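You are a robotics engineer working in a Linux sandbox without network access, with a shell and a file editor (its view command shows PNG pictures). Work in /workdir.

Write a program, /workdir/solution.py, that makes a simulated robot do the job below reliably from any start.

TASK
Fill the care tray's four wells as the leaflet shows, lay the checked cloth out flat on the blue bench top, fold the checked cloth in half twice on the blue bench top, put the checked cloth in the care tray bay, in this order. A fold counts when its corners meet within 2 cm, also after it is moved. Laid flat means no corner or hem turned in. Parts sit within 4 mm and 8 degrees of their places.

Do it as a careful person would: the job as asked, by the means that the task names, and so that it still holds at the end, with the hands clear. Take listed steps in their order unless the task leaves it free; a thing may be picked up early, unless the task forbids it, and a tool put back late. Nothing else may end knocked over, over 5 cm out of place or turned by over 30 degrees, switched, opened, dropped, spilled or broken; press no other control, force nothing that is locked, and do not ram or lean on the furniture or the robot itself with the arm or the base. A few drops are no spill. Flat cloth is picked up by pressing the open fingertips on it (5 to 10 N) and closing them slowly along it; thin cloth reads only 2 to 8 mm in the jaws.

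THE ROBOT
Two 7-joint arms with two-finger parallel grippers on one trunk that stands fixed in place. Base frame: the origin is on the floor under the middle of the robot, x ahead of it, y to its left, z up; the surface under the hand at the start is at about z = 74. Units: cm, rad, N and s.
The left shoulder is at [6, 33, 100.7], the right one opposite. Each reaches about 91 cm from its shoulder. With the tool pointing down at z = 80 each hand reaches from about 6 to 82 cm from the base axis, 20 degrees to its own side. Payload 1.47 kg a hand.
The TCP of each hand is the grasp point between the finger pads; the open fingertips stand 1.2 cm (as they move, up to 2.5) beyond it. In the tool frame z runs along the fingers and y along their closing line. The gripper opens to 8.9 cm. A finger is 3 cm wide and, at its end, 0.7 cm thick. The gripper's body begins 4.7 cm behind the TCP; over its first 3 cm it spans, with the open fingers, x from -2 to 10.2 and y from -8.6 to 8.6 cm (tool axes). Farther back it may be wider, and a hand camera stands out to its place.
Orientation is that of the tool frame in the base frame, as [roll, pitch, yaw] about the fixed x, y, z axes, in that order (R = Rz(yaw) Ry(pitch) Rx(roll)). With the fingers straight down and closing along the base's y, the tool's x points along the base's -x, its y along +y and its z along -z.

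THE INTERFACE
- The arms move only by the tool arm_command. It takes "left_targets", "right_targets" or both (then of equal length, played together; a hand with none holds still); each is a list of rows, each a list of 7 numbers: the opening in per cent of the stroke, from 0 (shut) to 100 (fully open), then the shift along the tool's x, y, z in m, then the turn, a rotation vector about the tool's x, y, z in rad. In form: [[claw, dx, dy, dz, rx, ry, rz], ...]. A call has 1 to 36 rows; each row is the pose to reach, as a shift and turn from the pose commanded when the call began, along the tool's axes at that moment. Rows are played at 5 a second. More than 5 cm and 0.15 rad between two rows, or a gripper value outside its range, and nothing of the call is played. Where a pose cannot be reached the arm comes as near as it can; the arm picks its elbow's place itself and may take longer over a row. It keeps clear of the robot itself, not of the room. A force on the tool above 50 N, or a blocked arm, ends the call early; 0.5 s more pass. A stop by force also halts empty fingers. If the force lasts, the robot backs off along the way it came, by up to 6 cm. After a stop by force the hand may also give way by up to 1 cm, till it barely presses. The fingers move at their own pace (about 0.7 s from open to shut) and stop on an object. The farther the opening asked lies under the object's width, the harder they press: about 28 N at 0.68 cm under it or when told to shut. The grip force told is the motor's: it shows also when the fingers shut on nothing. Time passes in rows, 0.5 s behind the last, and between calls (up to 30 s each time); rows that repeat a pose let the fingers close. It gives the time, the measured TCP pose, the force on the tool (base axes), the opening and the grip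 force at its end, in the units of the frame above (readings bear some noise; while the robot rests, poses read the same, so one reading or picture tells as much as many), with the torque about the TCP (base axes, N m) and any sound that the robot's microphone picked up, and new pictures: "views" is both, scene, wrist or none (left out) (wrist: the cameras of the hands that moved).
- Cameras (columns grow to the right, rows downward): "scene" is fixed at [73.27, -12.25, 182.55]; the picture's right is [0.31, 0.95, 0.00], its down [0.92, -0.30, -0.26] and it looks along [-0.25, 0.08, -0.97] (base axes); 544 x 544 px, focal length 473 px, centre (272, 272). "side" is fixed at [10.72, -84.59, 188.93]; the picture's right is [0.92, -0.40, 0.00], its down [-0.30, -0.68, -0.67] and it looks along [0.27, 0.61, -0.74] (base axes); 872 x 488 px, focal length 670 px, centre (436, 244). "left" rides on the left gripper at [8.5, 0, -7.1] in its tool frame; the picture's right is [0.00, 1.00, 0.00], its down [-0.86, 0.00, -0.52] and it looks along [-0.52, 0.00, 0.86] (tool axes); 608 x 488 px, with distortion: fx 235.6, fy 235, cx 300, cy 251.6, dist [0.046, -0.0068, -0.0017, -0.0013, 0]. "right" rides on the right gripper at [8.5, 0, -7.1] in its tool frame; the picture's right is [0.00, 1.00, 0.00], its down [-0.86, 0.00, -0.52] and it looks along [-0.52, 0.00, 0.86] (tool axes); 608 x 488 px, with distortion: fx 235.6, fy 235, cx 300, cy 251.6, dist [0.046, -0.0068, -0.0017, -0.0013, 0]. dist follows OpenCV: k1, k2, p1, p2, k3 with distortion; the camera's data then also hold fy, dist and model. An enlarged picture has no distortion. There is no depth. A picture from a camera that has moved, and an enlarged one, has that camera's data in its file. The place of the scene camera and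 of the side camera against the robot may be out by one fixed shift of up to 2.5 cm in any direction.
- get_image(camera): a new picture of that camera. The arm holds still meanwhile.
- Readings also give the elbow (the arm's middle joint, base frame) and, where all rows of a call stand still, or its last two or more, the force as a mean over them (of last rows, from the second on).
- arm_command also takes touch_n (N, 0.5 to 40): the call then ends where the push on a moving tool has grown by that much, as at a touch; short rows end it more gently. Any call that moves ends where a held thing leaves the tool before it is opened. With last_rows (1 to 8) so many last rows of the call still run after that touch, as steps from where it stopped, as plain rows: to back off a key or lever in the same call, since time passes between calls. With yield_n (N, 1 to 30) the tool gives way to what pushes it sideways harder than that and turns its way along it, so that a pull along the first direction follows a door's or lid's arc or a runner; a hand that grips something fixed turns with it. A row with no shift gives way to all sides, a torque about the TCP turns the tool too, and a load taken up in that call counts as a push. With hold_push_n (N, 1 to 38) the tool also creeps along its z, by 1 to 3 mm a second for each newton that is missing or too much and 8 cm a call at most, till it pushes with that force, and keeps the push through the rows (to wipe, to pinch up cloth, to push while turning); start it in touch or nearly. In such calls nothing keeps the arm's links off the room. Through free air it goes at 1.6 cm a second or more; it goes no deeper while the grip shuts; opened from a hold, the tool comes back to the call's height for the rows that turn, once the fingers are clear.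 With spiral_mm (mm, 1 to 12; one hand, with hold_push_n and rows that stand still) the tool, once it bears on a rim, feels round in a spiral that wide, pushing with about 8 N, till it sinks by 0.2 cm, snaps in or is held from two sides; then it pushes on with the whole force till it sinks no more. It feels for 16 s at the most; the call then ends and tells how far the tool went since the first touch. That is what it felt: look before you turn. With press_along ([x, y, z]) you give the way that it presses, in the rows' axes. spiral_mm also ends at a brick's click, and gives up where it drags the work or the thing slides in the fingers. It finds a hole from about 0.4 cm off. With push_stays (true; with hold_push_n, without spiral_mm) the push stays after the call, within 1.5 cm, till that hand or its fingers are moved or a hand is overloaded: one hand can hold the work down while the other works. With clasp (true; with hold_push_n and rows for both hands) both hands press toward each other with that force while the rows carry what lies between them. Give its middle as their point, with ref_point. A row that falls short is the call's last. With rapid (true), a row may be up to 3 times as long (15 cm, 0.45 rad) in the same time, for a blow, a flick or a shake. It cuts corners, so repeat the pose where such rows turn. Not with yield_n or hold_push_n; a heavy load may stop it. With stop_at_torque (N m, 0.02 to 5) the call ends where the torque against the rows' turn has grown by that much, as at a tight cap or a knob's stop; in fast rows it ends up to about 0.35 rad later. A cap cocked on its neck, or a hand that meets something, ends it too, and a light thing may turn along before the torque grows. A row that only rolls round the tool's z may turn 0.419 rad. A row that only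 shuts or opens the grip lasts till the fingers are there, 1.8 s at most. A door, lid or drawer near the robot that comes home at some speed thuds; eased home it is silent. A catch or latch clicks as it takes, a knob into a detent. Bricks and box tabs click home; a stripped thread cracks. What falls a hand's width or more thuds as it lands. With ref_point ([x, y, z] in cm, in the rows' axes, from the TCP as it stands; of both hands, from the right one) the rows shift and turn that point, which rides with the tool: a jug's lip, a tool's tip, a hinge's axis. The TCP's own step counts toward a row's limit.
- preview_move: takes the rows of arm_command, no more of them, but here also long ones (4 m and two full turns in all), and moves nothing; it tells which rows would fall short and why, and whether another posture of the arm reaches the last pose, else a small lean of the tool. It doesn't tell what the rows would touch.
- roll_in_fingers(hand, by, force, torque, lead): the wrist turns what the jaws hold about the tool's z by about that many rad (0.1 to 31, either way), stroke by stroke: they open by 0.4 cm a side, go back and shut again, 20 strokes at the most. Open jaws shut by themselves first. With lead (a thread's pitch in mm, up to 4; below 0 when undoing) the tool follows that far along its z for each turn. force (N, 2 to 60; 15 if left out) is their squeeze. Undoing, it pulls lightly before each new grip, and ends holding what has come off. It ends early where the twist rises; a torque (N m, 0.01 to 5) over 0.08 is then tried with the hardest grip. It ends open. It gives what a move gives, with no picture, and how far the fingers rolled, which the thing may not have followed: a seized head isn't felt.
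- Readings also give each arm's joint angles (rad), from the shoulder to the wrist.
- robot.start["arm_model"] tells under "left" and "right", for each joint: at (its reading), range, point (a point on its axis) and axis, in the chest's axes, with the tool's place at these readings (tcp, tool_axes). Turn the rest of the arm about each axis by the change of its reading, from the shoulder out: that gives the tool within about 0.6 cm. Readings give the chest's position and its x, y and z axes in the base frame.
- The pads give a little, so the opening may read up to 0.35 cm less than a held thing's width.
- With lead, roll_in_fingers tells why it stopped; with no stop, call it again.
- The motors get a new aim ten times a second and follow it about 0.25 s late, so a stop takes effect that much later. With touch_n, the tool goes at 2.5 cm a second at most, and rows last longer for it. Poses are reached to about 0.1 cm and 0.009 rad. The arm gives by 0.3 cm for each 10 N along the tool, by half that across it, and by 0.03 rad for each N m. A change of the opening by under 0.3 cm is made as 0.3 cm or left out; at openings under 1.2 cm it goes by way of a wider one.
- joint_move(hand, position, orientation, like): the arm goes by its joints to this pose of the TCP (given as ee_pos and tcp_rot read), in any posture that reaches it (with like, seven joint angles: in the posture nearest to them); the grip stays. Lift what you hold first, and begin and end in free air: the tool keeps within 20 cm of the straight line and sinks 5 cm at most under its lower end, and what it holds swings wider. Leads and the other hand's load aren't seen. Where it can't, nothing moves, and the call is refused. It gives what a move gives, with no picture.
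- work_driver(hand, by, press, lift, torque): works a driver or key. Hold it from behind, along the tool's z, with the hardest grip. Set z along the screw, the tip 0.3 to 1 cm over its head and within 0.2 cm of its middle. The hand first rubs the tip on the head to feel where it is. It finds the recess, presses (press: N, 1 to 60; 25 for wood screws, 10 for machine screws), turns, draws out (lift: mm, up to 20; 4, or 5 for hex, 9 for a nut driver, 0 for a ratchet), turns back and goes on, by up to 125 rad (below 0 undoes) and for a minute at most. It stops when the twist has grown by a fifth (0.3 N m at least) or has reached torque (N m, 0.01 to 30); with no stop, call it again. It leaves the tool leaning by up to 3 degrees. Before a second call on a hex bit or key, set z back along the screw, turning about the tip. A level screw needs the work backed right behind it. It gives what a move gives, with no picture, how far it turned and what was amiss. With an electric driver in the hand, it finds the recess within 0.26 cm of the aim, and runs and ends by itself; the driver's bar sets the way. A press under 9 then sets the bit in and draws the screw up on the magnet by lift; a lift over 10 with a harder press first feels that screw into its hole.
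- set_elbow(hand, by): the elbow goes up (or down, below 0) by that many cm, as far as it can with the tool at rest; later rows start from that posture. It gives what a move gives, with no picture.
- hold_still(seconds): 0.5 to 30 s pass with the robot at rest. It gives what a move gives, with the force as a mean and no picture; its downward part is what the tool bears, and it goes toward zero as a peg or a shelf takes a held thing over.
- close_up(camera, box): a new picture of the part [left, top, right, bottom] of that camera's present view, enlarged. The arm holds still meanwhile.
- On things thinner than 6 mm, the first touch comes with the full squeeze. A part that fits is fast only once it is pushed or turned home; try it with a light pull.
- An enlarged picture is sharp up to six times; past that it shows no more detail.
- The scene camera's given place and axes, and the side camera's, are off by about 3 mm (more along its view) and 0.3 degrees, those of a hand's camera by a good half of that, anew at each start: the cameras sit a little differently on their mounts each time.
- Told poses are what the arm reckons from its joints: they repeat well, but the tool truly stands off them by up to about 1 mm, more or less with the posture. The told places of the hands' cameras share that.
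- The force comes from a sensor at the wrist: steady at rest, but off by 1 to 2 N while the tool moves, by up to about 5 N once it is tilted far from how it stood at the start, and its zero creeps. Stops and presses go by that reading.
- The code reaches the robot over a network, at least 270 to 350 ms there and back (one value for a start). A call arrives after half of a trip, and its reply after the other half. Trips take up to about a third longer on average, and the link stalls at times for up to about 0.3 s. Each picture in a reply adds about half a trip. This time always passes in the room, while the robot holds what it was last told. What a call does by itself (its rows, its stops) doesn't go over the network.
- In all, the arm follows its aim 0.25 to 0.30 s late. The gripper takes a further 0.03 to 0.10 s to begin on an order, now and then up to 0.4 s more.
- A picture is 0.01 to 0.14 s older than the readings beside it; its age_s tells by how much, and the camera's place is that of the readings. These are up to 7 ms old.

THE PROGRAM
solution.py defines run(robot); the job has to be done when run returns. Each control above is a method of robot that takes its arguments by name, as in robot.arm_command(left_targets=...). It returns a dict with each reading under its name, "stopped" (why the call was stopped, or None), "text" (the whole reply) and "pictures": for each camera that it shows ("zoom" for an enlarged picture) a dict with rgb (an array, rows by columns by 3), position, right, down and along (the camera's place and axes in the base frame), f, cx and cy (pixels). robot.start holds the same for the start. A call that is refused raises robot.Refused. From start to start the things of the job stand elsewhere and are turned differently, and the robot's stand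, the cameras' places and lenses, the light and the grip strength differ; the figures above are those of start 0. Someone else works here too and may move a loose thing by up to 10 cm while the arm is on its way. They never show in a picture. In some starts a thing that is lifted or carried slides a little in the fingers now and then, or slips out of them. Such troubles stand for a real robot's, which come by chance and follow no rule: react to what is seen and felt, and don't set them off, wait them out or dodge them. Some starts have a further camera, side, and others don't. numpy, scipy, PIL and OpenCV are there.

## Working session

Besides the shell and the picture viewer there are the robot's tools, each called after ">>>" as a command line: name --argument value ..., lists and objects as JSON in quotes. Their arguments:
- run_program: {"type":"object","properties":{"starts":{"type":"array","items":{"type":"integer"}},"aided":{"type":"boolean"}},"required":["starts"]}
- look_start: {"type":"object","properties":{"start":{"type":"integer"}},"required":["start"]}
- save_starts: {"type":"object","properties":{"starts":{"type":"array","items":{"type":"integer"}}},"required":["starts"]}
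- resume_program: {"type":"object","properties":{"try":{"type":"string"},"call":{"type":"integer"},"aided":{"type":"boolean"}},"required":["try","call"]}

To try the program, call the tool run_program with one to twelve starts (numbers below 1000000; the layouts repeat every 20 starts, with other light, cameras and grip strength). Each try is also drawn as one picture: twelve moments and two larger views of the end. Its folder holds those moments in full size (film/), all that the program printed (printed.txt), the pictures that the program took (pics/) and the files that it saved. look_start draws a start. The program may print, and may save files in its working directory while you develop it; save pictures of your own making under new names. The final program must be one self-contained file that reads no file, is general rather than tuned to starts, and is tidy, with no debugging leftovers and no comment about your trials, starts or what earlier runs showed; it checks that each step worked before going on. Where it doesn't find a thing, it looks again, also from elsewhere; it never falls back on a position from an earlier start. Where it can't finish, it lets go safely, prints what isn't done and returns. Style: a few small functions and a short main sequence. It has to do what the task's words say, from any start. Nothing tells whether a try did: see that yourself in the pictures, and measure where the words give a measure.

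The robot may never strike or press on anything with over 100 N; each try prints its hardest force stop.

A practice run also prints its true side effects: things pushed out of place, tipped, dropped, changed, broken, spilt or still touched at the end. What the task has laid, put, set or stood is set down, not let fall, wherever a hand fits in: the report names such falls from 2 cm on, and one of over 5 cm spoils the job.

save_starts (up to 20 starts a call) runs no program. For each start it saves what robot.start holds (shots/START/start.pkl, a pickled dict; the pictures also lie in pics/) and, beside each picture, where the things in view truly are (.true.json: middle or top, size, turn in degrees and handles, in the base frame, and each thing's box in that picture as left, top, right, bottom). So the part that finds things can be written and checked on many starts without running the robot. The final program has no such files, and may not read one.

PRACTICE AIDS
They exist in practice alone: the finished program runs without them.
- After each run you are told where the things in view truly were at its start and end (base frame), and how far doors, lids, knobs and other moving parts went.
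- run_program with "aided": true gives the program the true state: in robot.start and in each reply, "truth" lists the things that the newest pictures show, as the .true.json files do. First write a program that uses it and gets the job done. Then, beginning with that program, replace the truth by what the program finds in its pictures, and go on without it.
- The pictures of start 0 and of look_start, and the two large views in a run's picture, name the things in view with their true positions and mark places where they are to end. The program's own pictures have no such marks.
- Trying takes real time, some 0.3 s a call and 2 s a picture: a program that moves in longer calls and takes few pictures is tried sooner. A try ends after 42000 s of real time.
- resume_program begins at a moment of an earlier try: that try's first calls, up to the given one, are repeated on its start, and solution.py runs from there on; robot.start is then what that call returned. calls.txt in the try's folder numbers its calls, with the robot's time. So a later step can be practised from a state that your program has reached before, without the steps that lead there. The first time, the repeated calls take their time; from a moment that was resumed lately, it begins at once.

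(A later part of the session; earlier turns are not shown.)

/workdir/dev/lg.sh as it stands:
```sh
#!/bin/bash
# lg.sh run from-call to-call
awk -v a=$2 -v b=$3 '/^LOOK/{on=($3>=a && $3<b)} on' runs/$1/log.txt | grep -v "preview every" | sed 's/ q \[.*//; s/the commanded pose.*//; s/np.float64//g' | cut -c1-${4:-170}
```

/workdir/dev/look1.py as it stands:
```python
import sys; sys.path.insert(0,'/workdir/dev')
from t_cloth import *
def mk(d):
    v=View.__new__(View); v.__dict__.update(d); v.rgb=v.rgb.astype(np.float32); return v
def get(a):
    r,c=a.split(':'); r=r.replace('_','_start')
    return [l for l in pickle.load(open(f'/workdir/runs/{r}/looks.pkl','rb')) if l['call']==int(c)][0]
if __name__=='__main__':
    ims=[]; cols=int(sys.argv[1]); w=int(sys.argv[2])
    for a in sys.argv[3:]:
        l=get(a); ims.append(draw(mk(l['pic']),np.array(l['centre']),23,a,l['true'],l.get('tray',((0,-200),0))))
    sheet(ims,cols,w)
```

>>> run_program --starts '[41,42,43,45,46,47,50,51,52,53,55,56]' --aided true

```text
start 41: the program ran to its end; ended at 964 s after 379 calls; force stops 0; side effects: none; picture: runs/045_start41/film.png
truly, at the start (base frame, cm): flax oil bottle middle [58.6, -4.9, 78.9], turned -87.0 degrees; wax tin middle [47.1, -9.7, 75.7], turned -107.0 degrees; scouring salt jar middle [55.4, -44.1, 77.5], turned 109.0 degrees; pot brush middle [59.6, -28.4, 77.5], turned 105.0 degrees; checked cloth middle [46.2, 34.8, 75.7], its own corners [[42.7, 39.3, 74.1], [34.9, 35.6, 74.7], [52.8, 34.6, 74.7], [55.0, 43.1, 74.1]], 28% lying open; blue bench top top [53.0, 5.0, 74.0], turned -90.0 degrees; care tray bay top [33.5, -28.0, 74.6], turned -90.0 degrees; care tray middle [36.6, -28.0, 75.4], turned -90.0 degrees; leaflet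 middle [75.9, -28.8, 87.3], turned -90.0 degrees
truly, at the end (base frame, cm): flax oil bottle middle [47.8, -20.0, 80.3], turned -87.0 degrees; wax tin middle [47.5, -25.7, 77.1], turned 124.0 degrees; scouring salt jar middle [47.4, -31.3, 78.9], turned 112.0 degrees; pot brush middle [47.1, -36.6, 78.9], turned 110.0 degrees; checked cloth middle [49.4, 15.0, 74.3], its own corners [[65.4, -1.4, 74.1], [32.9, -1.2, 74.3], [33.1, 31.9, 74.1], [65.5, 30.6, 74.1]], 93% lying open; blue bench top top [53.0, 5.0, 74.0], turned -90.0 degrees; care tray bay top [33.7, -27.8, 74.6], turned -92.0 degrees; care tray middle [36.7, -27.9, 75.4], turned -92.0 degrees; leaflet middle [75.9, -28.8, 87.3], turned -90.0 degrees
SPIRAL wax tin; filled 70 153.7; 75: 29% TIP 90; 94: 42% EDGE 0; 112: 69% HEM 180; 129: 93% WIPE; 138: 99% FOLD1 120; 156: 51% (0.4) FOLD2 FAILED 180; 176: 48% (1.8) HEM 180; 196: 52% (4.3) HEM FAILED 0; 210: 52% (4.1) HEM FAILED 0; 224: 54% (4.0) HEM 180; 244: 56% HEM 0; 261: 61% HEM 180; 279: 81% HEM 0; 297: 93% WIPE; 306: 101% FOLD1 120; 324: 52% (0.7) FOLD2 FAILED 180; 344: 48% (1.9) HEM 180; 364: 47% (0.7) HEM 0; TROUBLE the cloth does not lie folded in the bay;

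start 42: the program ran to its end; ended at 1063 s after 391 calls; force stops 0; side effects: none; picture: runs/045_start42/film.png
truly, at the start (base frame, cm): flax oil bottle middle [59.7, -39.8, 78.9], turned 18.0 degrees; wax tin middle [56.9, 8.3, 75.7], turned 19.0 degrees; scouring salt jar middle [65.5, -24.8, 77.5], turned 177.0 degrees; pot brush middle [59.8, -3.3, 77.5], turned -91.0 degrees; checked cloth middle [58.6, 44.3, 75.7], its own corners [[53.2, 51.0, 74.1], [46.3, 44.6, 75.2], [68.2, 44.4, 74.1], [64.5, 54.7, 74.1]], 28% lying open; blue bench top top [63.0, 10.0, 74.0], turned -90.0 degrees; care tray bay top [43.6, -23.0, 74.6], turned -90.0 degrees; care tray middle [46.6, -23.0, 75.4], turned -90.0 degrees
truly, at the end (base frame, cm): flax oil bottle middle [57.5, -14.8, 80.3], turned 15.0 degrees; wax tin middle [57.5, -20.4, 77.1], turned -71.0 degrees; scouring salt jar middle [57.5, -25.8, 78.9], turned -138.0 degrees; pot brush middle [57.5, -31.3, 78.9], turned -150.0 degrees; checked cloth middle [54.5, 11.3, 74.5], its own corners [[68.1, 22.7, 74.1], [39.1, 24.2, 74.1], [38.9, -6.1, 74.1], [69.8, 0.4, 74.5]], 85% lying open; blue bench top top [63.0, 10.0, 74.0], turned -90.0 degrees; care tray bay top [43.6, -23.0, 74.6], turned -90.0 degrees; care tray middle [46.6, -23.0, 75.4], turned -90.0 degrees
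RETRY scouring salt jar 93.8; filled 86 180.6; 93: 28% TIP 90; 110: 46% HEM 0; 127: 78% HEM 0; 145: 101% HEM 180; 163: 98% WIPE; 172: 102% HEM 0; 189: 98% HEM 180; 207: 93% WIPE; 216: 103% TIP 90; 234: 43% EDGE 180; 252: 80% HEM 0; 269: 85% HEM 180; 287: 87% HEM 0; 305: 90% HEM 180; 322: 92% TIP 90; 340: 37% EDGE 180; 358: 58% EDGE 0; 376: 77% HEM 0; TROUBLE the cloth does not lie folded in the bay;

start 43: the program ran to its end; ended at 149 s after 76 calls; force stops 0; side effects: none; picture: runs/045_start43/film.png
truly, at the start (base frame, cm): flax oil bottle middle [66.1, -22.9, 78.9], turned -64.0 degrees; wax tin middle [69.4, -8.2, 75.7], turned 157.0 degrees; scouring salt jar middle [65.4, -45.6, 77.5], turned -87.0 degrees; pot brush middle [64.6, -38.9, 77.5], turned -122.0 degrees; checked cloth middle [44.5, 33.4, 75.7], its own corners [[41.4, 37.7, 74.1], [33.1, 35.7, 74.9], [51.4, 32.4, 74.1], [55.0, 39.3, 74.1]], 27% lying open; blue bench top top [58.0, 0.0, 74.0], turned -90.0 degrees; care tray bay top [38.5, -33.0, 74.6], turned -90.0 degrees; care tray middle [41.6, -33.0, 75.4], turned -90.0 degrees
truly, at the end (base frame, cm): flax oil bottle middle [52.5, -24.7, 80.3], turned -64.0 degrees; wax tin middle [52.5, -30.4, 77.1], turned 35.0 degrees; scouring salt jar middle [52.5, -36.0, 78.9], turned -85.0 degrees; pot brush middle [52.4, -41.3, 78.9], turned -116.0 degrees; checked cloth middle [44.5, 33.4, 75.7], its own corners [[41.4, 37.7, 74.1], [33.1, 35.7, 74.9], [51.4, 32.4, 74.1], [55.0, 39.3, 74.1]], 27% lying open; blue bench top top [58.0, 0.0, 74.0], turned -90.0 degrees; care tray bay top [38.5, -33.0, 74.6], turned -90.0 degrees; care tray middle [41.6, -33.0, 75.4], turned -90.0 degrees
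filled 69 132.9; 74: 37% TROUBLE the cloth lies where it cannot be picked up;

start 45: the program ran to its end; ended at 1033 s after 387 calls; force stops 0; side effects: none; picture: runs/045_start45/film.png
truly, at the start (base frame, cm): flax oil bottle middle [76.1, -35.3, 78.9], turned -162.0 degrees; wax tin middle [69.3, -23.1, 75.7], turned -96.0 degrees; scouring salt jar middle [61.2, -20.7, 77.5], turned -159.0 degrees; pot brush middle [75.3, -47.6, 77.5], turned -82.0 degrees; checked cloth middle [62.7, 27.4, 75.7], its own corners [[57.9, 33.8, 74.1], [50.0, 25.6, 74.9], [71.4, 27.7, 74.1], [69.3, 39.1, 74.1]], 31% lying open; blue bench top top [68.0, -10.0, 74.0], turned -90.0 degrees; care tray bay top [48.6, -43.0, 74.6], turned -90.0 degrees; care tray middle [51.6, -43.0, 75.4], turned -90.0 degrees
truly, at the end (base frame, cm): flax oil bottle middle [62.4, -34.7, 80.3], turned -160.0 degrees; wax tin middle [62.5, -40.4, 77.1], turned -126.0 degrees; scouring salt jar middle [62.5, -45.9, 78.9], turned -111.0 degrees; pot brush middle [62.5, -51.2, 78.9], turned -50.0 degrees; checked cloth middle [60.0, -2.7, 74.3], its own corners [[73.4, 13.7, 74.1], [44.5, 12.7, 74.1], [43.7, -19.3, 74.7], [70.8, -12.5, 74.1]], 89% lying open; blue bench top top [68.0, -10.0, 74.0], turned -90.0 degrees; care tray bay top [48.6, -43.0, 74.6], turned -90.0 degrees; care tray middle [51.6, -43.0, 75.4], turned -90.0 degrees
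filled 68 128.9; 75: 32% TIP 70; 92: 41% TIP FAILED 70; 109: 21% (4.3) TIP 70; 129: 37% TIP 70; 148: 35% EDGE 0; 168: 36% EDGE FAILED 0; 188: 38% EDGE 0; 206: 58% EDGE 0; 226: 56% HEM 180; 244: 90% WIPE; 253: 98% HEM 0; 271: 95% HEM 180; 289: 93% WIPE; 298: 101% HEM 0; 315: 94% TIP 70; 333: 41% EDGE 0; 353: 42% EDGE 180; 371: 75% HEM 0; TROUBLE the cloth does not lie folded in the bay;

start 46: the program ran to its end; ended at 1023 s after 396 calls; force stops 0; side effects: none; picture: runs/045_start46/film.png
truly, at the start (base frame, cm): flax oil bottle middle [63.5, -37.0, 78.9], turned -154.0 degrees; wax tin middle [52.9, -11.5, 75.7], turned -103.0 degrees; scouring salt jar middle [65.8, -28.6, 77.5], turned -156.0 degrees; pot brush middle [60.6, -2.4, 77.5], turned -149.0 degrees; checked cloth middle [50.9, 31.3, 75.4], its own corners [[45.5, 31.2, 74.1], [42.0, 23.6, 74.7], [55.5, 34.8, 74.1], [51.1, 44.0, 74.1]], 30% lying open; blue bench top top [58.0, 0.0, 74.0], turned -90.0 degrees; care tray bay top [38.5, -33.0, 74.6], turned -90.0 degrees; care tray middle [41.6, -33.0, 75.4], turned -90.0 degrees
truly, at the end (base frame, cm): flax oil bottle middle [52.3, -25.1, 80.3], turned -153.0 degrees; wax tin middle [52.1, -30.6, 77.1], turned -152.0 degrees; scouring salt jar middle [52.2, -36.2, 78.9], turned -114.0 degrees; pot brush middle [52.1, -41.5, 78.9], turned -139.0 degrees; checked cloth middle [51.3, 8.4, 74.3], its own corners [[67.0, 25.0, 74.5], [35.1, 24.6, 74.1], [35.0, -8.3, 74.1], [67.4, -7.4, 74.1]], 95% lying open; blue bench top top [58.0, 0.0, 74.0], turned -90.0 degrees; care tray bay top [38.3, -33.1, 74.6], turned -91.0 degrees; care tray middle [41.3, -33.2, 75.4], turned -91.0 degrees
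SPIRAL wax tin; RETRY pot brush 131.3; filled 87 185.9; 92: 31% TIP 90; 111: 32% EDGE 0; 131: 41% EDGE 0; 151: 52% EDGE 0; 171: 50% EDGE 0; 191: 48% HEM 180; 208: 91% WIPE; 217: 99% HEM 0; 234: 94% HEM 180; 252: 90% WIPE; 261: 101% HEM 0; 278: 96% TIP 90; 296: 30% EDGE 0; 316: 31% EDGE 0; 336: 45% EDGE 0; 354: 61% HEM 180; 372: 95% WIPE; 381: 97% HEM 0; TROUBLE the cloth does not lie folded in the bay;

start 47: the program ran to its end; ended at 1062 s after 397 calls; force stops 0; side effects: none; picture: runs/045_start47/film.png
truly, at the start (base frame, cm): flax oil bottle middle [65.0, -30.2, 78.9], turned -162.0 degrees; wax tin middle [63.6, -40.9, 75.7], turned 57.0 degrees; scouring salt jar middle [52.6, -4.7, 77.5], turned -157.0 degrees; pot brush middle [49.8, -15.9, 77.5], turned -45.0 degrees; checked cloth middle [51.6, 28.5, 75.7], its own corners [[46.4, 29.5, 74.1], [41.1, 23.2, 75.3], [57.6, 31.5, 74.1], [52.1, 39.7, 74.1]], 27% lying open; blue bench top top [58.0, 0.0, 74.0], turned -90.0 degrees; care tray bay top [38.5, -33.0, 74.6], turned -90.0 degrees; care tray middle [41.6, -33.0, 75.4], turned -90.0 degrees
truly, at the end (base frame, cm): flax oil bottle middle [52.4, -24.9, 80.3], turned -114.0 degrees; wax tin middle [52.4, -30.6, 77.1], turned 105.0 degrees; scouring salt jar middle [52.2, -36.1, 78.9], turned -158.0 degrees; pot brush middle [52.2, -41.6, 78.9], turned 163.0 degrees; checked cloth middle [35.9, 5.9, 74.7], its own corners [[34.1, 29.4, 74.1], [36.2, 3.8, 74.1], [43.5, -15.1, 74.2], [42.0, 5.0, 74.1]], 32% lying open; blue bench top top [58.0, 0.0, 74.0], turned -90.0 degrees; care tray bay top [38.4, -33.0, 74.6], turned -91.0 degrees; care tray middle [41.5, -33.0, 75.4], turned -91.0 degrees
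SPIRAL flax oil bottle; filled 70 158.7; 75: 28% TIP 90; 92: 51% HEM 0; 110: 71% HEM 180; 128: 92% WIPE; 137: 102% FOLD1 240; 155: 52% (0.4) FOLD2 FAILED 180; 175: 48% (0.3) HEM 180; 195: 48% (1.0) HEM 0; 212: 98% WIPE; 221: 103% FOLD1 240; 239: 52% (0.2) FOLD2 180; 264: 27% (2.4) TIP 90; 282: 44% EDGE 180; 302: 46% EDGE 180; 322: 42% EDGE 180; 342: 38% TIP 90; 361: 33% EDGE 180; 381: 33% EDGE 180; TROUBLE the cloth does not lie folded in the bay;

start 50: the program ran to its end; ended at 1195 s after 479 calls; force stops 0; side effects: none; picture: runs/045_start50/film.png
truly, at the start (base frame, cm): flax oil bottle middle [71.7, -32.0, 78.9], turned 9.0 degrees; wax tin middle [76.9, -11.2, 75.7], turned -89.0 degrees; scouring salt jar middle [66.7, -9.6, 77.5], turned 69.0 degrees; pot brush middle [56.8, -16.6, 77.5], turned 94.0 degrees; checked cloth middle [61.8, 29.6, 75.7], its own corners [[56.7, 32.2, 74.1], [50.5, 26.9, 75.0], [67.8, 32.3, 74.4], [66.9, 39.3, 74.1]], 26% lying open; blue bench top top [68.0, -5.0, 74.0], turned -90.0 degrees; care tray bay top [48.5, -38.0, 74.6], turned -90.0 degrees; care tray middle [51.6, -38.0, 75.4], turned -90.0 degrees
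truly, at the end (base frame, cm): flax oil bottle middle [62.5, -29.8, 80.3], turned 8.0 degrees; wax tin middle [62.4, -35.2, 77.1], turned -45.0 degrees; scouring salt jar middle [62.4, -40.8, 78.9], turned 68.0 degrees; pot brush middle [62.5, -46.3, 78.9], turned -90.0 degrees; checked cloth middle [47.9, -38.5, 75.2], its own corners [[40.3, -46.7, 74.9], [40.4, -46.6, 75.1], [40.4, -44.2, 75.3], [41.9, -45.0, 75.4]], 26% lying open; blue bench top top [68.0, -5.0, 74.0], turned -90.0 degrees; care tray bay top [48.5, -38.0, 74.6], turned -90.0 degrees; care tray middle [51.6, -38.0, 75.4], turned -90.0 degrees
RETRY wax tin 66.5; RETRY wax tin 103.9; SPIRAL wax tin; RETRY pot brush 210.6; SPIRAL pot brush; RETRY pot brush 270.7; filled 149 324.6; 156: 28% TIP 70; 173: 54% HEM 0; 190: 78% HEM 180; 208: 91% WIPE; 217: 100% FOLD1 120; 235: 52% (0.8) FOLD2 FAILED 180; 255: 48% (0.9) HEM 180; 275: 45% HEM 0; 295: 44% EDGE 180; 313: 47% TIP 70; 334: 31% (3.9) EDGE 0; 354: 46% HEM 180; 374: 43% HEM 0; 392: 89% HEM 180; 409: 93% WIPE; 418: 100% FOLD1 120; 436: 52% (3.2) FOLD2 180; 461: 26% (2.8) STOW True; TROUBLE the cloth does not lie folded in the bay;

start 51: the program ran to its end; ended at 921 s after 361 calls; force stops 0; side effects: none; picture: runs/045_start51/film.png
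truly, at the start (base frame, cm): flax oil bottle middle [58.4, -43.7, 78.9], turned -39.0 degrees; wax tin middle [50.7, -7.1, 75.7], turned 80.0 degrees; scouring salt jar middle [59.1, -36.5, 77.5], turned -49.0 degrees; pot brush middle [57.6, -21.6, 77.5], turned 89.0 degrees; checked cloth middle [41.1, 31.4, 75.7], its own corners [[36.4, 34.2, 74.1], [30.5, 27.9, 74.7], [46.6, 33.7, 75.7], [49.1, 41.2, 74.4]], 26% lying open; blue bench top top [53.0, 0.0, 74.0], turned -90.0 degrees; care tray bay top [33.5, -33.0, 74.6], turned -90.0 degrees; care tray middle [36.6, -33.0, 75.4], turned -90.0 degrees
truly, at the end (base frame, cm): flax oil bottle middle [47.5, -24.7, 80.3], turned -37.0 degrees; wax tin middle [47.5, -30.1, 77.1], turned 84.0 degrees; scouring salt jar middle [47.4, -35.9, 78.9], turned -47.0 degrees; pot brush middle [47.5, -41.2, 78.9], turned 80.0 degrees; checked cloth middle [32.9, -32.6, 75.0], its own corners [[24.9, -40.5, 74.7], [25.9, -40.6, 75.1], [25.7, -41.4, 74.7], [26.5, -41.3, 74.7]], 27% lying open; blue bench top top [53.0, 0.0, 74.0], turned -90.0 degrees; care tray bay top [33.5, -33.0, 74.6], turned -90.0 degrees; care tray middle [36.6, -33.0, 75.4], turned -90.0 degrees; leaflet middle [75.5, -29.0, 87.3], turned -90.0 degrees
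filled 68 128.8; 78: 27% TIP 90; 99: 32% EDGE 180; 119: 43% EDGE 180; 139: 45% EDGE 180; 159: 45% HEM 0; 176: 57% HEM 0; 194: 96% HEM 180; 214: 96% EDGE 0; 232: 96% WIPE; 241: 101% FOLD1 120; 259: 51% (0.8) FOLD2 180; 284: 26% (2.0) STOW True; 302: 26% (1.8) SEATED 2; SPIRAL scouring salt jar; RETRY scouring salt jar 807.6; RETRY pot brush 877.4;

start 52: the program ran to its end; ended at 700 s after 295 calls; force stops 0; side effects: none; picture: runs/045_start52/film.png
truly, at the start (base frame, cm): flax oil bottle middle [68.7, -9.5, 78.9], turned 19.0 degrees; wax tin middle [58.5, 9.5, 75.7], turned 89.0 degrees; scouring salt jar middle [51.5, 5.1, 77.5], turned -132.0 degrees; pot brush middle [69.7, -21.5, 77.5], turned 146.0 degrees; checked cloth middle [61.8, 43.9, 75.7], its own corners [[56.5, 47.3, 74.1], [48.9, 40.7, 74.7], [69.8, 44.6, 74.1], [68.5, 54.7, 74.1]], 31% lying open; blue bench top top [63.0, 10.0, 74.0], turned -90.0 degrees; care tray bay top [43.5, -23.0, 74.6], turned -90.0 degrees; pizza box lid flap middle [50.0, -94.5, 74.1], turned to 0.0 degrees (shut 90.0, open 0.0)
truly, at the end (base frame, cm): flax oil bottle middle [57.5, -14.7, 80.3], turned 18.0 degrees; wax tin middle [57.5, -20.3, 77.1], turned 8.0 degrees; scouring salt jar middle [57.5, -25.9, 78.9], turned -149.0 degrees; pot brush middle [57.5, -31.1, 78.9], turned 146.0 degrees; checked cloth middle [43.1, -23.5, 75.0], its own corners [[35.1, -30.2, 74.7], [35.5, -31.8, 75.3], [35.8, -32.2, 75.3], [35.6, -32.2, 74.9]], 26% lying open; blue bench top top [63.0, 10.0, 74.0], turned -90.0 degrees; care tray bay top [43.5, -23.0, 74.6], turned -90.0 degrees; care tray middle [46.6, -23.0, 75.4], turned -90.0 degrees
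truly, parts that move: pizza box lid flap turns from 90 (shut) to 0 (open) degrees: 0 at the start, 0 to 0 on the way, 0 at the end
RETRY wax tin 62.9; RETRY scouring salt jar 128.6; filled 105 214.4; 112: 34% TIP 90; 131: 34% EDGE 180; 149: 70% HEM 0; 167: 88% HEM 180; 185: 78% HEM 0; 202: 93% WIPE; 211: 102% FOLD1 120; 229: 52% (0.4) FOLD2 180; 254: 26% (1.9) STOW True; TROUBLE the cloth is not to be seen;

start 53: the program ran to its end; ended at 917 s after 345 calls; force stops 0; side effects: none; picture: runs/045_start53/film.png
truly, at the start (base frame, cm): flax oil bottle middle [73.5, -32.8, 78.9], turned -6.0 degrees; wax tin middle [67.4, -1.1, 75.7], turned -171.0 degrees; scouring salt jar middle [57.5, 4.4, 77.5], turned -148.0 degrees; pot brush middle [74.3, -18.9, 77.5], turned -163.0 degrees; checked cloth middle [59.9, 40.5, 75.8], its own corners [[54.8, 44.2, 74.1], [47.3, 38.9, 74.8], [66.5, 37.4, 74.1], [67.5, 50.1, 74.2]], 29% lying open; blue bench top top [68.0, 10.0, 74.0], turned -90.0 degrees; care tray bay top [48.5, -23.0, 74.6], turned -90.0 degrees; care tray middle [51.6, -23.0, 75.4], turned -90.0 degrees
truly, at the end (base frame, cm): flax oil bottle middle [62.5, -14.8, 80.3], turned -7.0 degrees; wax tin middle [62.5, -20.3, 77.1], turned 152.0 degrees; scouring salt jar middle [62.4, -25.8, 78.9], turned -144.0 degrees; pot brush middle [62.5, -31.1, 78.9], turned -155.0 degrees; checked cloth middle [47.9, -23.3, 75.0], its own corners [[40.1, -30.9, 74.7], [40.2, -31.6, 75.4], [40.6, -31.6, 75.0], [40.3, -31.6, 74.8]], 26% lying open; blue bench top top [68.0, 10.0, 74.0], turned -90.0 degrees; care tray bay top [48.5, -23.0, 74.6], turned -90.0 degrees; care tray middle [51.6, -23.0, 75.4], turned -90.0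 degrees
filled 68 138.6; 75: 29% TIP 90; 97: 40% HEM 0; 114: 79% HEM 180; 132: 96% WIPE; 141: 101% HEM 0; 158: 99% FOLD1 120; 176: 52% (0.9) FOLD2 FAILED 180; 196: 48% (1.3) HEM 180; 216: 47% (2.8) HEM 0; 233: 97% WIPE; 242: 101% FOLD1 120; 260: 52% (0.6) FOLD2 180; 285: 27% (2.1) STOW True; 303: 26% (0.9) SEATED 2; TROUBLE the well of the scouring salt jar is not to be seen;

start 55: the program ran to its end; ended at 898 s after 362 calls; force stops 0; side effects: none; picture: runs/045_start55/film.png
truly, at the start (base frame, cm): flax oil bottle middle [71.7, -16.9, 78.9], turned -38.0 degrees; wax tin middle [71.6, 1.9, 75.7], turned -160.0 degrees; scouring salt jar middle [73.5, -24.1, 77.5], turned -94.0 degrees; pot brush middle [73.0, -32.9, 77.5], turned -25.0 degrees; checked cloth middle [54.7, 46.0, 75.8], its own corners [[47.7, 47.4, 74.1], [45.6, 38.4, 74.8], [60.8, 50.8, 74.1], [57.3, 58.5, 74.3]], 27% lying open; blue bench top top [68.0, 10.0, 74.0], turned -90.0 degrees; care tray bay top [48.5, -23.0, 74.6], turned -90.0 degrees; pizza box lid flap middle [55.0, -94.5, 74.1], turned to 0.0 degrees (shut 90.0, open 0.0)
truly, at the end (base frame, cm): flax oil bottle middle [62.5, -14.7, 80.3], turned -42.0 degrees; wax tin middle [62.4, -20.3, 77.1], turned 92.0 degrees; scouring salt jar middle [62.5, -25.9, 78.9], turned -90.0 degrees; pot brush middle [62.5, -31.2, 78.9], turned -25.0 degrees; checked cloth middle [56.9, 19.1, 74.3], its own corners [[46.7, 4.2, 74.3], [74.3, 21.2, 74.3], [74.9, 21.7, 74.1], [47.0, 4.5, 74.1]], 49% lying open; blue bench top top [68.0, 10.0, 74.0], turned -90.0 degrees; care tray bay top [48.5, -23.0, 74.6], turned -90.0 degrees; care tray middle [51.6, -23.0, 75.4], turned -90.0 degrees
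truly, parts that move: pizza box lid flap turns from 90 (shut) to 0 (open) degrees: 0 at the start, 0 to 0 on the way, 0 at the end
filled 69 130.3; 76: 28% TIP 90; 93: 54% EDGE 180; 111: 83% HEM 0; 128: 95% WIPE; 137: 102% FOLD1 120; 155: 52% (0.4) NOFOLD 1; HEM 180; 174: 49% (0.8) HEM 0; 191: 95% WIPE; 200: 101% FOLD1 120; 218: 52% (0.6) NOFOLD 1; HEM 180; 237: 49% (0.9) HEM 0; 254: 94% WIPE; 263: 101% FOLD1 120; 281: 52% (0.6) NOFOLD 1; HEM 180; 300: 47% (0.9) HEM 0; 317: 94% WIPE; 326: 101% FOLD1 120; 344: 52% (0.6) FOLD2 FAILED 180; TROUBLE the cloth does not lie folded in the bay;

start 56: the program ran to its end; ended at 693 s after 273 calls; force stops 0; side effects: none; picture: runs/045_start56/film.png
truly, at the start (base frame, cm): flax oil bottle middle [62.7, -53.4, 78.9], turned -92.0 degrees; wax tin middle [70.2, -21.3, 75.7], turned -35.0 degrees; scouring salt jar middle [73.4, -40.7, 77.5], turned 75.0 degrees; pot brush middle [71.9, -33.2, 77.5], turned 45.0 degrees; checked cloth middle [55.4, 29.1, 75.6], its own corners [[51.5, 32.3, 74.1], [43.6, 29.0, 75.2], [61.8, 28.1, 74.1], [64.4, 37.7, 74.3]], 27% lying open; blue bench top top [68.0, -5.0, 74.0], turned -90.0 degrees; care tray bay top [48.5, -38.0, 74.6], turned -90.0 degrees; care tray middle [51.6, -38.0, 75.4], turned -90.0 degrees
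truly, at the end (base frame, cm): flax oil bottle middle [62.4, -29.8, 80.3], turned -92.0 degrees; wax tin middle [62.4, -35.3, 77.1], turned -126.0 degrees; scouring salt jar middle [62.4, -41.0, 78.9], turned 80.0 degrees; pot brush middle [62.5, -46.3, 78.9], turned -15.0 degrees; checked cloth middle [47.8, -38.2, 75.0], its own corners [[56.2, -44.9, 74.7], [55.0, -47.1, 74.7], [55.0, -47.1, 74.9], [54.0, -47.2, 75.1]], 27% lying open; blue bench top top [68.0, -5.0, 74.0], turned -90.0 degrees; care tray bay top [48.5, -38.0, 74.6], turned -90.0 degrees; care tray middle [51.6, -38.0, 75.4], turned -90.0 degrees
RETRY scouring salt jar 104.5; filled 91 183.3; 98: 28% TIP 70; 117: 34% EDGE 180; 137: 56% HEM 0; 155: 96% WIPE; 164: 99% FOLD1 240; 182: 51% (0.2) FOLD2 180; 207: 26% (1.5) STOW True; 225: 26% (3.2) SEATED 2; TROUBLE the well of the scouring salt jar is not to be seen;
```

```bash
cd /workdir; dev/lg.sh 045_start41 156 176 200; dev/lg.sh 045_start47 155 175 200;  dev/lg.sh 045_start53 176 196 200; dev/lg.sh 045_start55 155 174 260 | head -12; grep -A1 -h "^FOLD2 180" runs/045*/log.txt | grep FOLDED
```

```text
LOOK call 156 t 381.2 area 50.6 true 0.51 [[37.5, -1.6, 74.2], [66.3, 15.3, 74.2], [66.4, 15.7, 74.1], [37.6, -1.2, 74.1]] sides [33.5 16.7 33.5 16.7] gaps [0.4 0.4 0.5 0.2] mism 0.4 33.7
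  plan merit 1.4 [48. 14.] 180 {'left': [[45.0, 20.0, 120.0], [63.0, 20.0, 90.0], [41.0, 20.0, 90.0]], 'right': [[51.0, 8.0, 300.0], [63.0, 7.0, 270.0], [41.0, 7.0, 270.0]]}
   pinch left [44.6, 19.6, 0.2, 120.0, 0.0, 0.2, -0.2] F [0.4, -0.2, 1.0] open 0.59 ff 5.3
   pinch right [51.2, 8.4, 0.3, -59.9, 0.0, -0.2, 0.2] F [0.4, 0.3, 3.3] open 0.23 ff 28.2
FOLD2 FAILED 180
  FOLDED ahead/side/z [[9.4, 14.4, 0.2], [-17.0, -1.6, 0.2], [-17.6, -3.3, 0.1], [10.8, 13.8, 0.1]]
LOOK call 155 t 388.0 area 51.9 true 0.52 [[66.7, 7.4, 74.4], [37.5, 24.1, 74.2], [37.3, 24.0, 74.1], [66.3, 7.3, 74.1]] sides [16.9 33.9 16.9 34. ] gaps [0.2 0.2 0.2 0.4] mism 0.4 33.8
  plan merit 0.6 [48.  9.] 180 {'right': [[45.0, 3.0, 240.0], [63.0, 2.0, 270.0], [41.0, 2.0, 270.0]], 'left': [[51.0, 14.0, 60.0], [63.0, 15.0, 90.0], [41.0, 15.0, 90.0]]}
   pinch right [44.6, 2.6, 0.2, -119.6, 0.0, -0.3, 0.2] F [0.4, 0.8, 2.7] open 0.38 ff 28.0
   pinch left [51.1, 14.1, 0.3, 60.1, 0.0, 0.1, 0.2] F [1.5, -0.2, 2.6] open 0.35 ff 28.4
FOLD2 FAILED 180
  FOLDED ahead/side/z [[-17.6, 1.6, 0.4], [10.4, -13.9, 0.2], [10.6, -13.8, 0.1], [-17.3, 1.7, 0.1]]
LOOK call 176 t 435.1 area 52.3 true 0.52 [[46.2, 3.4, 74.8], [75.2, 20.3, 74.3], [75.6, 20.7, 74.1], [46.6, 4.2, 74.4]] sides [34.  16.9 34.1 17.1] gaps [0.3 0.4 0.4 0.1] mism 0.9 34.1
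  plan merit -0.4 [54. 19.] 180 {'left': [[53.0, 25.0, 120.0], [69.0, 26.0, 90.0], [47.0, 26.0, 90.0]], 'right': [[60.0, 13.0, 300.0], [69.0, 12.0, 270.0], [47.0, 12.0, 270.0]]}
   pinch left [53.3, 25.0, 0.2, 120.4, 0.0, 0.1, -0.1] F [0.6, -0.1, 0.8] open 0.6 ff 4.6
   pinch right [60.0, 13.5, 0.7, -60.2, 0.0, -9.6, 16.7] F [0.5, 0.9, 3.9] open 0.25 ff 20.9
FOLD2 FAILED 180
  FOLDED ahead/side/z [[8.5, 14.4, 0.9], [-19.3, -0.7, 0.3], [-20.3, -1.6, 0.1], [8.4, 13.9, 0.6]]
LOOK call 155 t 347.1 area 52.0 true 0.52 [[46.5, 3.5, 74.4], [75.5, 20.3, 74.1], [75.7, 20.7, 74.1], [46.6, 3.8, 74.1]] sides [34.  17.1 33.8 16.8] gaps [0.4 0.2 0.4 0.1] mism 0.4 33.9
NOFOLD 1
  plan merit -6.6 [52. 10.] 180 {'left': [[65.0, 30.0, 23.0], [76.0, 21.0, 90.0], [39.0, 21.0, 90.0]], 'right': [[44.0, 18.0, 390.0], [76.0, -2.0, 450.0], [39.0, -2.0, 450.0]]}
   pinch left [64.9, 29.7, 0.2, 22.6, 0.0, 0.2, -0.2] F [0.4, -0.4, 3.0] open 0.38 ff 27.8
   pinch right [43.9, 18.0, 0.2, 29.6, 0.0, -0.0, 0.2] F [1.0, -0.3, 3.4] open 0.66 ff 5.2
   hang t 377.0 corners [[78.0, -5.3, 94.2], [77.2, 26.4, 95.6], [76.9, 27.1, 95.6], [76.0, -4.9, 93.5]] open 0.12 top 107.8
    left [76.0, 21.4, 32.1, 90.2, 0.0, 18.2, -2.9] F [-0.1, 0.1, 0.2] open 0.38 ff 28.1
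    right [75.9, -1.8, 32.0, 89.8, 0.0, 26.5, 11.7] F [0.2, -0.2, -0.1] open 0.59 ff 4.3
HEM 180
  FOLDED ahead/side/z [[-8.3, -6.2, 0.7], [-6.6, -7.9, 0.1], [-8.3, -7.7, 0.1], [-8.6, -6.5, 0.2]]
  FOLDED ahead/side/z [[-8.5, 7.9, 0.6], [-8.3, 8.0, 0.7], [-6.8, 8.2, 0.1], [-6.4, 6.1, 0.4]]
  FOLDED ahead/side/z [[-6.8, 8.5, 0.1], [-8.1, 7.7, 0.4], [-8.7, 7.9, 0.2], [-8.3, 7.4, 0.1]]
  FOLDED ahead/side/z [[-6.7, 8.5, 0.1], [-8.2, 8.3, 0.8], [-8.6, 8.3, 0.7], [-8.4, 7.9, 0.3]]
  FOLDED ahead/side/z [[-6.5, 9.1, 0.1], [-8.0, 8.9, 0.5], [-8.0, 8.3, 0.2], [-8.3, 8.0, 0.1]]
  FOLDED ahead/side/z [[-7.1, -8.2, 0.1], [-8.4, -7.8, 0.1], [-8.6, -7.9, 0.2], [-8.1, -8.0, 0.5]]
```

```bash
cd /workdir; for r in 041 042 043; do echo == $r; sed -n '/^def run(robot)/,$p' runs/${r}_start14/solution.py | tail -22 | sed -n '/^def run(robot)/,$p' | cut -c1-220; cat runs/${r}_start14/printed.txt | cut -c1-1200; done; cat runs/044_start14/printed.txt | cut -c1-1500
```

```text
== 041
def run(robot):
    rig=Rig(robot)
    (layers if rig.now['t']>700 else tuck)(rig)
F 6 op 59 -> 1.04 24.3; F 14 op 59 -> 1.29 25.9; F 2.5 op 59 -> 0.81 11.6; F 6 op 59 -> 0.52 5.3; 
== 042
def run(robot):
    rig=Rig(robot)
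    k=K(rig); a=(k[0,:2]+k[3,:2])/2; b=(k[1,:2]+k[2,:2])/2; m=(a+b)/2; u=unit(a-b); inw=turned(u,-90); yaw=angle_of(-inw)
    P=lambda ins,op:{'left':spot(m+ins*inw,0.6,yaw,op),'right':spot(m+14.7*inw,0.6,yaw+180,op)}
    S=P(1.5,59); rig.move({'left':[S['left']+[*(-7*inw),16,0,0,0,0]],'right':[S['right']+[*(7*inw),16,0,0,0,0]]})
    for ins,op,F in ((1.4,59,6),(1.4,59,14),(2.2,59,6),(1.4,80,6)): trial(rig,P(ins,op),F)
F 6 op 59.0 -> [(0.22, 27.9), (0.41, 28.1)]; F 14 op 59.0 -> [(0.22, 27.8), (0.7, 6.4)]; F 6 op 59.0 -> [(0.44, 18.1), (0.44, 28.0)]; F 6 op 80.0 -> [(0.48, 3.5), (0.41, 27.9)]; 
== 043
def run(robot):
    rig=Rig(robot)
    k=K(rig); a=(k[0,:2]+k[3,:2])/2; b=(k[1,:2]+k[2,:2])/2; m=(a+b)/2; u=unit(a-b); inw=turned(u,-90); yaw=angle_of(-inw)
    P=lambda ins,op:{'left':spot(m+ins*inw,0.6,yaw,op),'right':spot(m+15*inw,0.6,yaw+180,op)}
    S=P(1.5,59); rig.move({'left':[S['left']+[*(-7*inw),16,0,0,0,0]],'right':[S['right']+[*(7*inw),16,0,0,0,0]]})
    for ins,op,F in ((2.2,59,6),(2.8,59,6),(3.4,59,6)): trial(rig,P(ins,op),F)
True; F 6 op 59.0 -> [(0.3, 5.2), (0.41, 28.0)]; True; F 6 op 59.0 -> [(0.22, 27.8), (0.67, 10.3)]; True; F 6 op 59.0 -> [(0.41, 27.9), (0.41, 27.7)]; 
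0.52 [[65.7, 1.4, 74.6], [37.1, 17.6, 74.3], [36.9, 17.8, 74.1], [65.7, 1.3, 74.1]]; [[65.6, 1.4, 74.6], [37.1, 17.6, 74.3], [36.9, 17.8, 74.1], [65.5, 1.3, 74.1]]; 0.63 10.2 [[65.1, 2.9, 74.4], [39.0, 17.8, 74.3], [38.8, 18.0, 74.1], [65.1, 2.8, 74.1]]; [[63.5, 12.5, 76.0], [60.6, 11.6, 75.8], [60.6, 11.8, 75.4], [61.8, 12.0, 75.3]]; [[56.2, 12.7, 74.9], [55.0, 12.1, 74.1], [56.4, 12.1, 74.2], [56.6, 12.4, 74.3]]; [[56.3, 12.7, 74.9], [55.0, 12.1, 74.1], [56.4, 12.1, 74.1], [56.6, 12.4, 74.3]] (1.3999999999999986, 1.6278820596099721); 
```

```bash
cd /workdir
for a in 42:145 42:172 42:216 45:253 45:298 46:217 46:261 46:381 53:141; do r=${a%:*}; c=${a#*:}; grep "LOOK call $c " runs/045_start$r/log.txt | cut -c1-210; done; python3 dev/look1.py 5 340 045_42:145 045_42:172 045_42:216 045_45:253 045_45:298 045_46:217 045_46:261 045_46:381 045_53:141 045_43:74
```

```text
LOOK call 145 t 340.9 area 100.8 true 0.98 [[71.6, -3.7, 74.1], [72.3, 29.6, 74.1], [38.8, 30.2, 74.1], [40.3, -1.3, 74.1]] sides [33.4 33.1 33.7 33.7] gaps [1.6 0.1 0.4 0.2] mism 33.3 47.2
LOOK call 172 t 412.8 area 102.4 true 0.99 [[69.6, -4.3, 74.1], [69.8, 29.4, 74.1], [36.2, 29.6, 74.1], [37.8, -2.1, 74.1]] sides [33.6 33.5 34.  33.8] gaps [1.4 0.2 0.2 0.2] mism 33.6 47.6
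LOOK call 216 t 536.2 area 102.5 true 0.99 [[69.6, -4.4, 74.1], [69.9, 29.4, 74.1], [36.1, 29.5, 74.1], [37.8, -2.2, 74.1]] sides [33.7 33.4 34.  33.9] gaps [1.3 0.1 0.2 0.4] mism 33.8 47.7
LOOK call 253 t 630.7 area 98.1 true 0.96 [[71.4, 25.6, 74.1], [39.5, 20.6, 74.1], [39.6, -9.5, 74.1], [72.1, -7.9, 74.1]] sides [32.4 33.  33.1 33.8] gaps [1.1 0.8 0.4 0.6] mism 32.5 47.4
LOOK call 298 t 765.9 area 100.9 true 0.98 [[41.1, 17.6, 74.1], [42.6, -13.5, 74.1], [74.3, -16.0, 74.2], [74.5, 17.6, 74.1]] sides [33.3 33.6 33.4 33.8] gaps [0.7 1.5 0.3 0.4] mism 33.4 47.2
LOOK call 217 t 537.3 area 99.4 true 0.97 [[36.0, 23.4, 74.8], [36.4, -7.9, 74.1], [68.1, -11.5, 74.1], [68.5, 21.5, 74.1]] sides [33.1 33.7 33.5 32.8] gaps [1.4 0.4 0.4 0.1] mism 32.6 47.4
LOOK call 261 t 650.5 area 100.9 true 1.0 [[35.2, 23.7, 74.7], [36.8, -7.4, 74.1], [68.8, -9.5, 74.1], [68.4, 23.9, 74.1]] sides [33.3 33.2 33.6 33.9] gaps [0.4 1.2 0.5 0.2] mism 33.2 47.2
LOOK call 381 t 977.3 area 97.4 true 0.96 [[66.3, 31.6, 74.6], [34.7, 28.5, 74.1], [34.3, -2.9, 74.1], [66.1, -1.7, 74.1]] sides [33.5 33.3 31.8 33.2] gaps [1.1 2.  0.1 0.2] mism 31.8 47.1
LOOK call 141 t 330.2 area 100.8 true 1.0 [[73.2, -6.3, 74.1], [72.9, 27.3, 74.1], [39.3, 27.1, 74.3], [41.7, -4.5, 74.1]] sides [33.4 33.5 33.3 33.7] gaps [0.2 1.4 0.5 0.2] mism 33.6 47.6
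```

View /workdir/view/a.png

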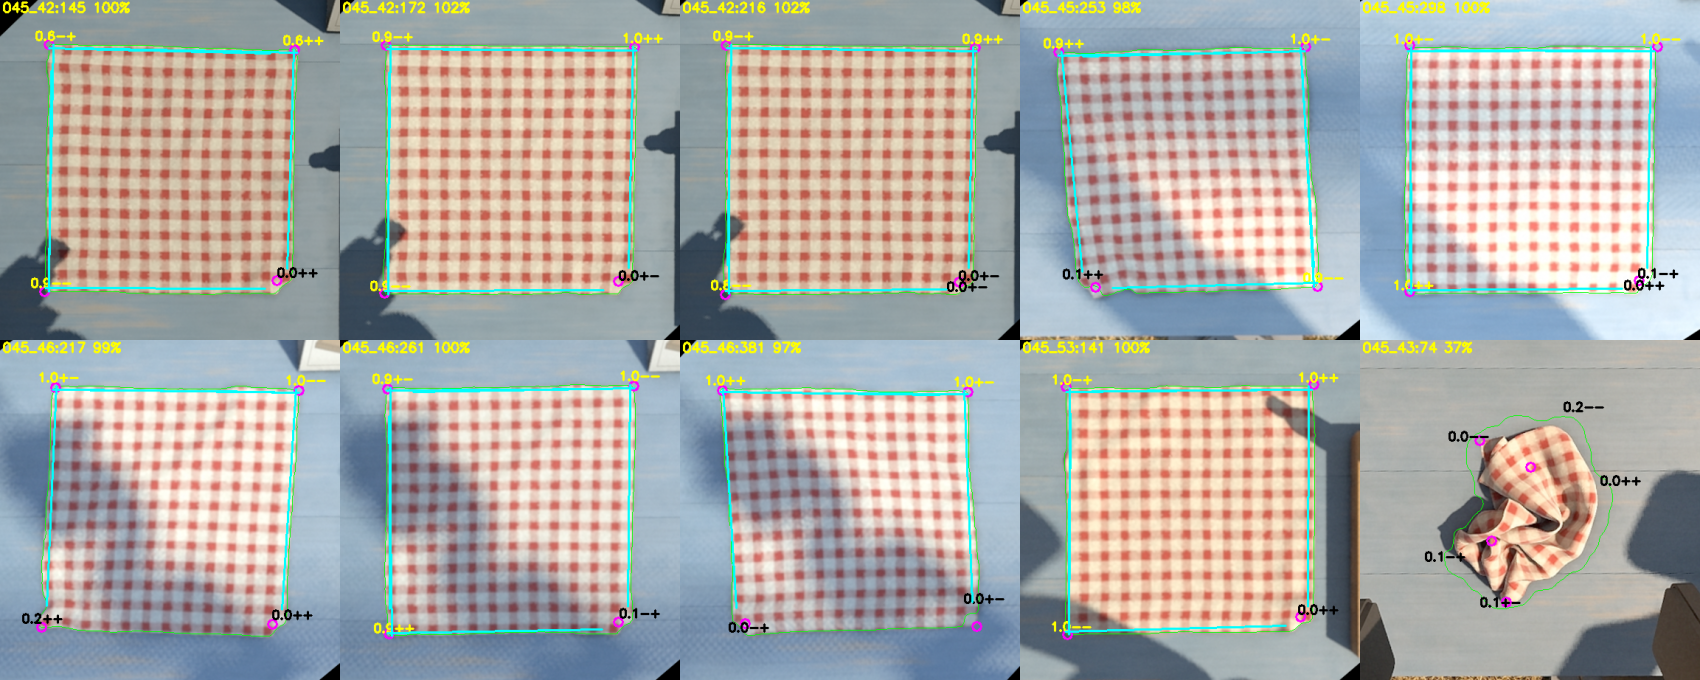

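```bash
cd /workdir; python3 dev/look1.py 5 340 045_42:110 045_42:127 045_45:226 045_45:244 045_46:191 045_46:208 045_46:354 045_46:372 045_53:114 045_53:132; dev/lg.sh 045_start42 127 190 150 | grep -E "hang|HEM"; dev/lg.sh 045_start53 114 158 150 | grep -E "hang|HEM|plan|pinch"
```

```text
   hang t 319.3 corners [[30.9, -2.9, 104.8], [31.3, 30.3, 104.6], [30.9, 30.1, 77.3], [30.8, -1.7, 78.7]] open 0.09 top 107.6
HEM 0
   hang t 367.5 corners [[73.6, -3.7, 77.4], [73.1, 29.5, 77.3], [71.7, 30.3, 104.3], [73.1, -2.3, 104.5]] open 0.1 top 107.6
HEM 180
   hang t 440.2 corners [[30.4, -2.0, 104.4], [30.4, 30.9, 104.4], [30.1, 31.2, 77.3], [30.8, -1.1, 78.3]] open 0.1 top 107.6
HEM 0
   hang t 490.6 corners [[74.4, -3.9, 77.7], [72.9, 29.2, 77.3], [71.9, 30.0, 104.1], [73.1, -2.7, 104.5]] open 0.08 top 107.7
HEM 180
  plan merit -0.2 [52. 12.] 180 {'left': [[46.0, 5.0, 346.0], [76.0, 25.0, 270.0], [39.0, 26.0, 270.0]], 'right': [[72.0, -2.0, 365.0], [76.0, -2.0, 2
   pinch left [46.0, 4.8, 0.1, -14.0, 0.0, -0.2, -0.2] F [1.0, -0.6, 2.5] open 0.28 ff 20.5
   pinch right [72.2, -1.7, 0.3, 4.9, 0.0, 8.2, 1.1] F [0.8, 0.1, 3.0] open 0.25 ff 20.8
   hang t 285.9 corners [[75.8, -4.0, 77.7], [76.7, 26.3, 77.8], [75.5, 27.5, 104.3], [76.6, -4.5, 103.0]] open 0.08 top 107.8
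HEM 180
  plan merit 3.9 [58. 12.] 0 {'right': [[70.0, -5.0, 93.0], [35.0, -3.0, 90.0], [72.0, -3.0, 90.0]], 'left': [[70.0, 26.0, 91.0], [35.0, 26.0, 90.0], 
   pinch right [69.9, -4.4, 0.2, 93.5, 0.0, 0.7, 0.4] F [0.8, 0.1, 3.8] open 0.25 ff 20.9
   pinch left [69.6, 25.4, 0.1, 91.2, 0.0, -0.2, -0.0] F [0.2, 0.1, 3.2] open 0.28 ff 21.2
   hang t 364.7 corners [[35.7, -5.1, 104.5], [35.9, 28.2, 104.5], [34.4, 28.6, 77.3], [36.0, -3.8, 78.6]] open 0.09 top 107.7
HEM 0
```

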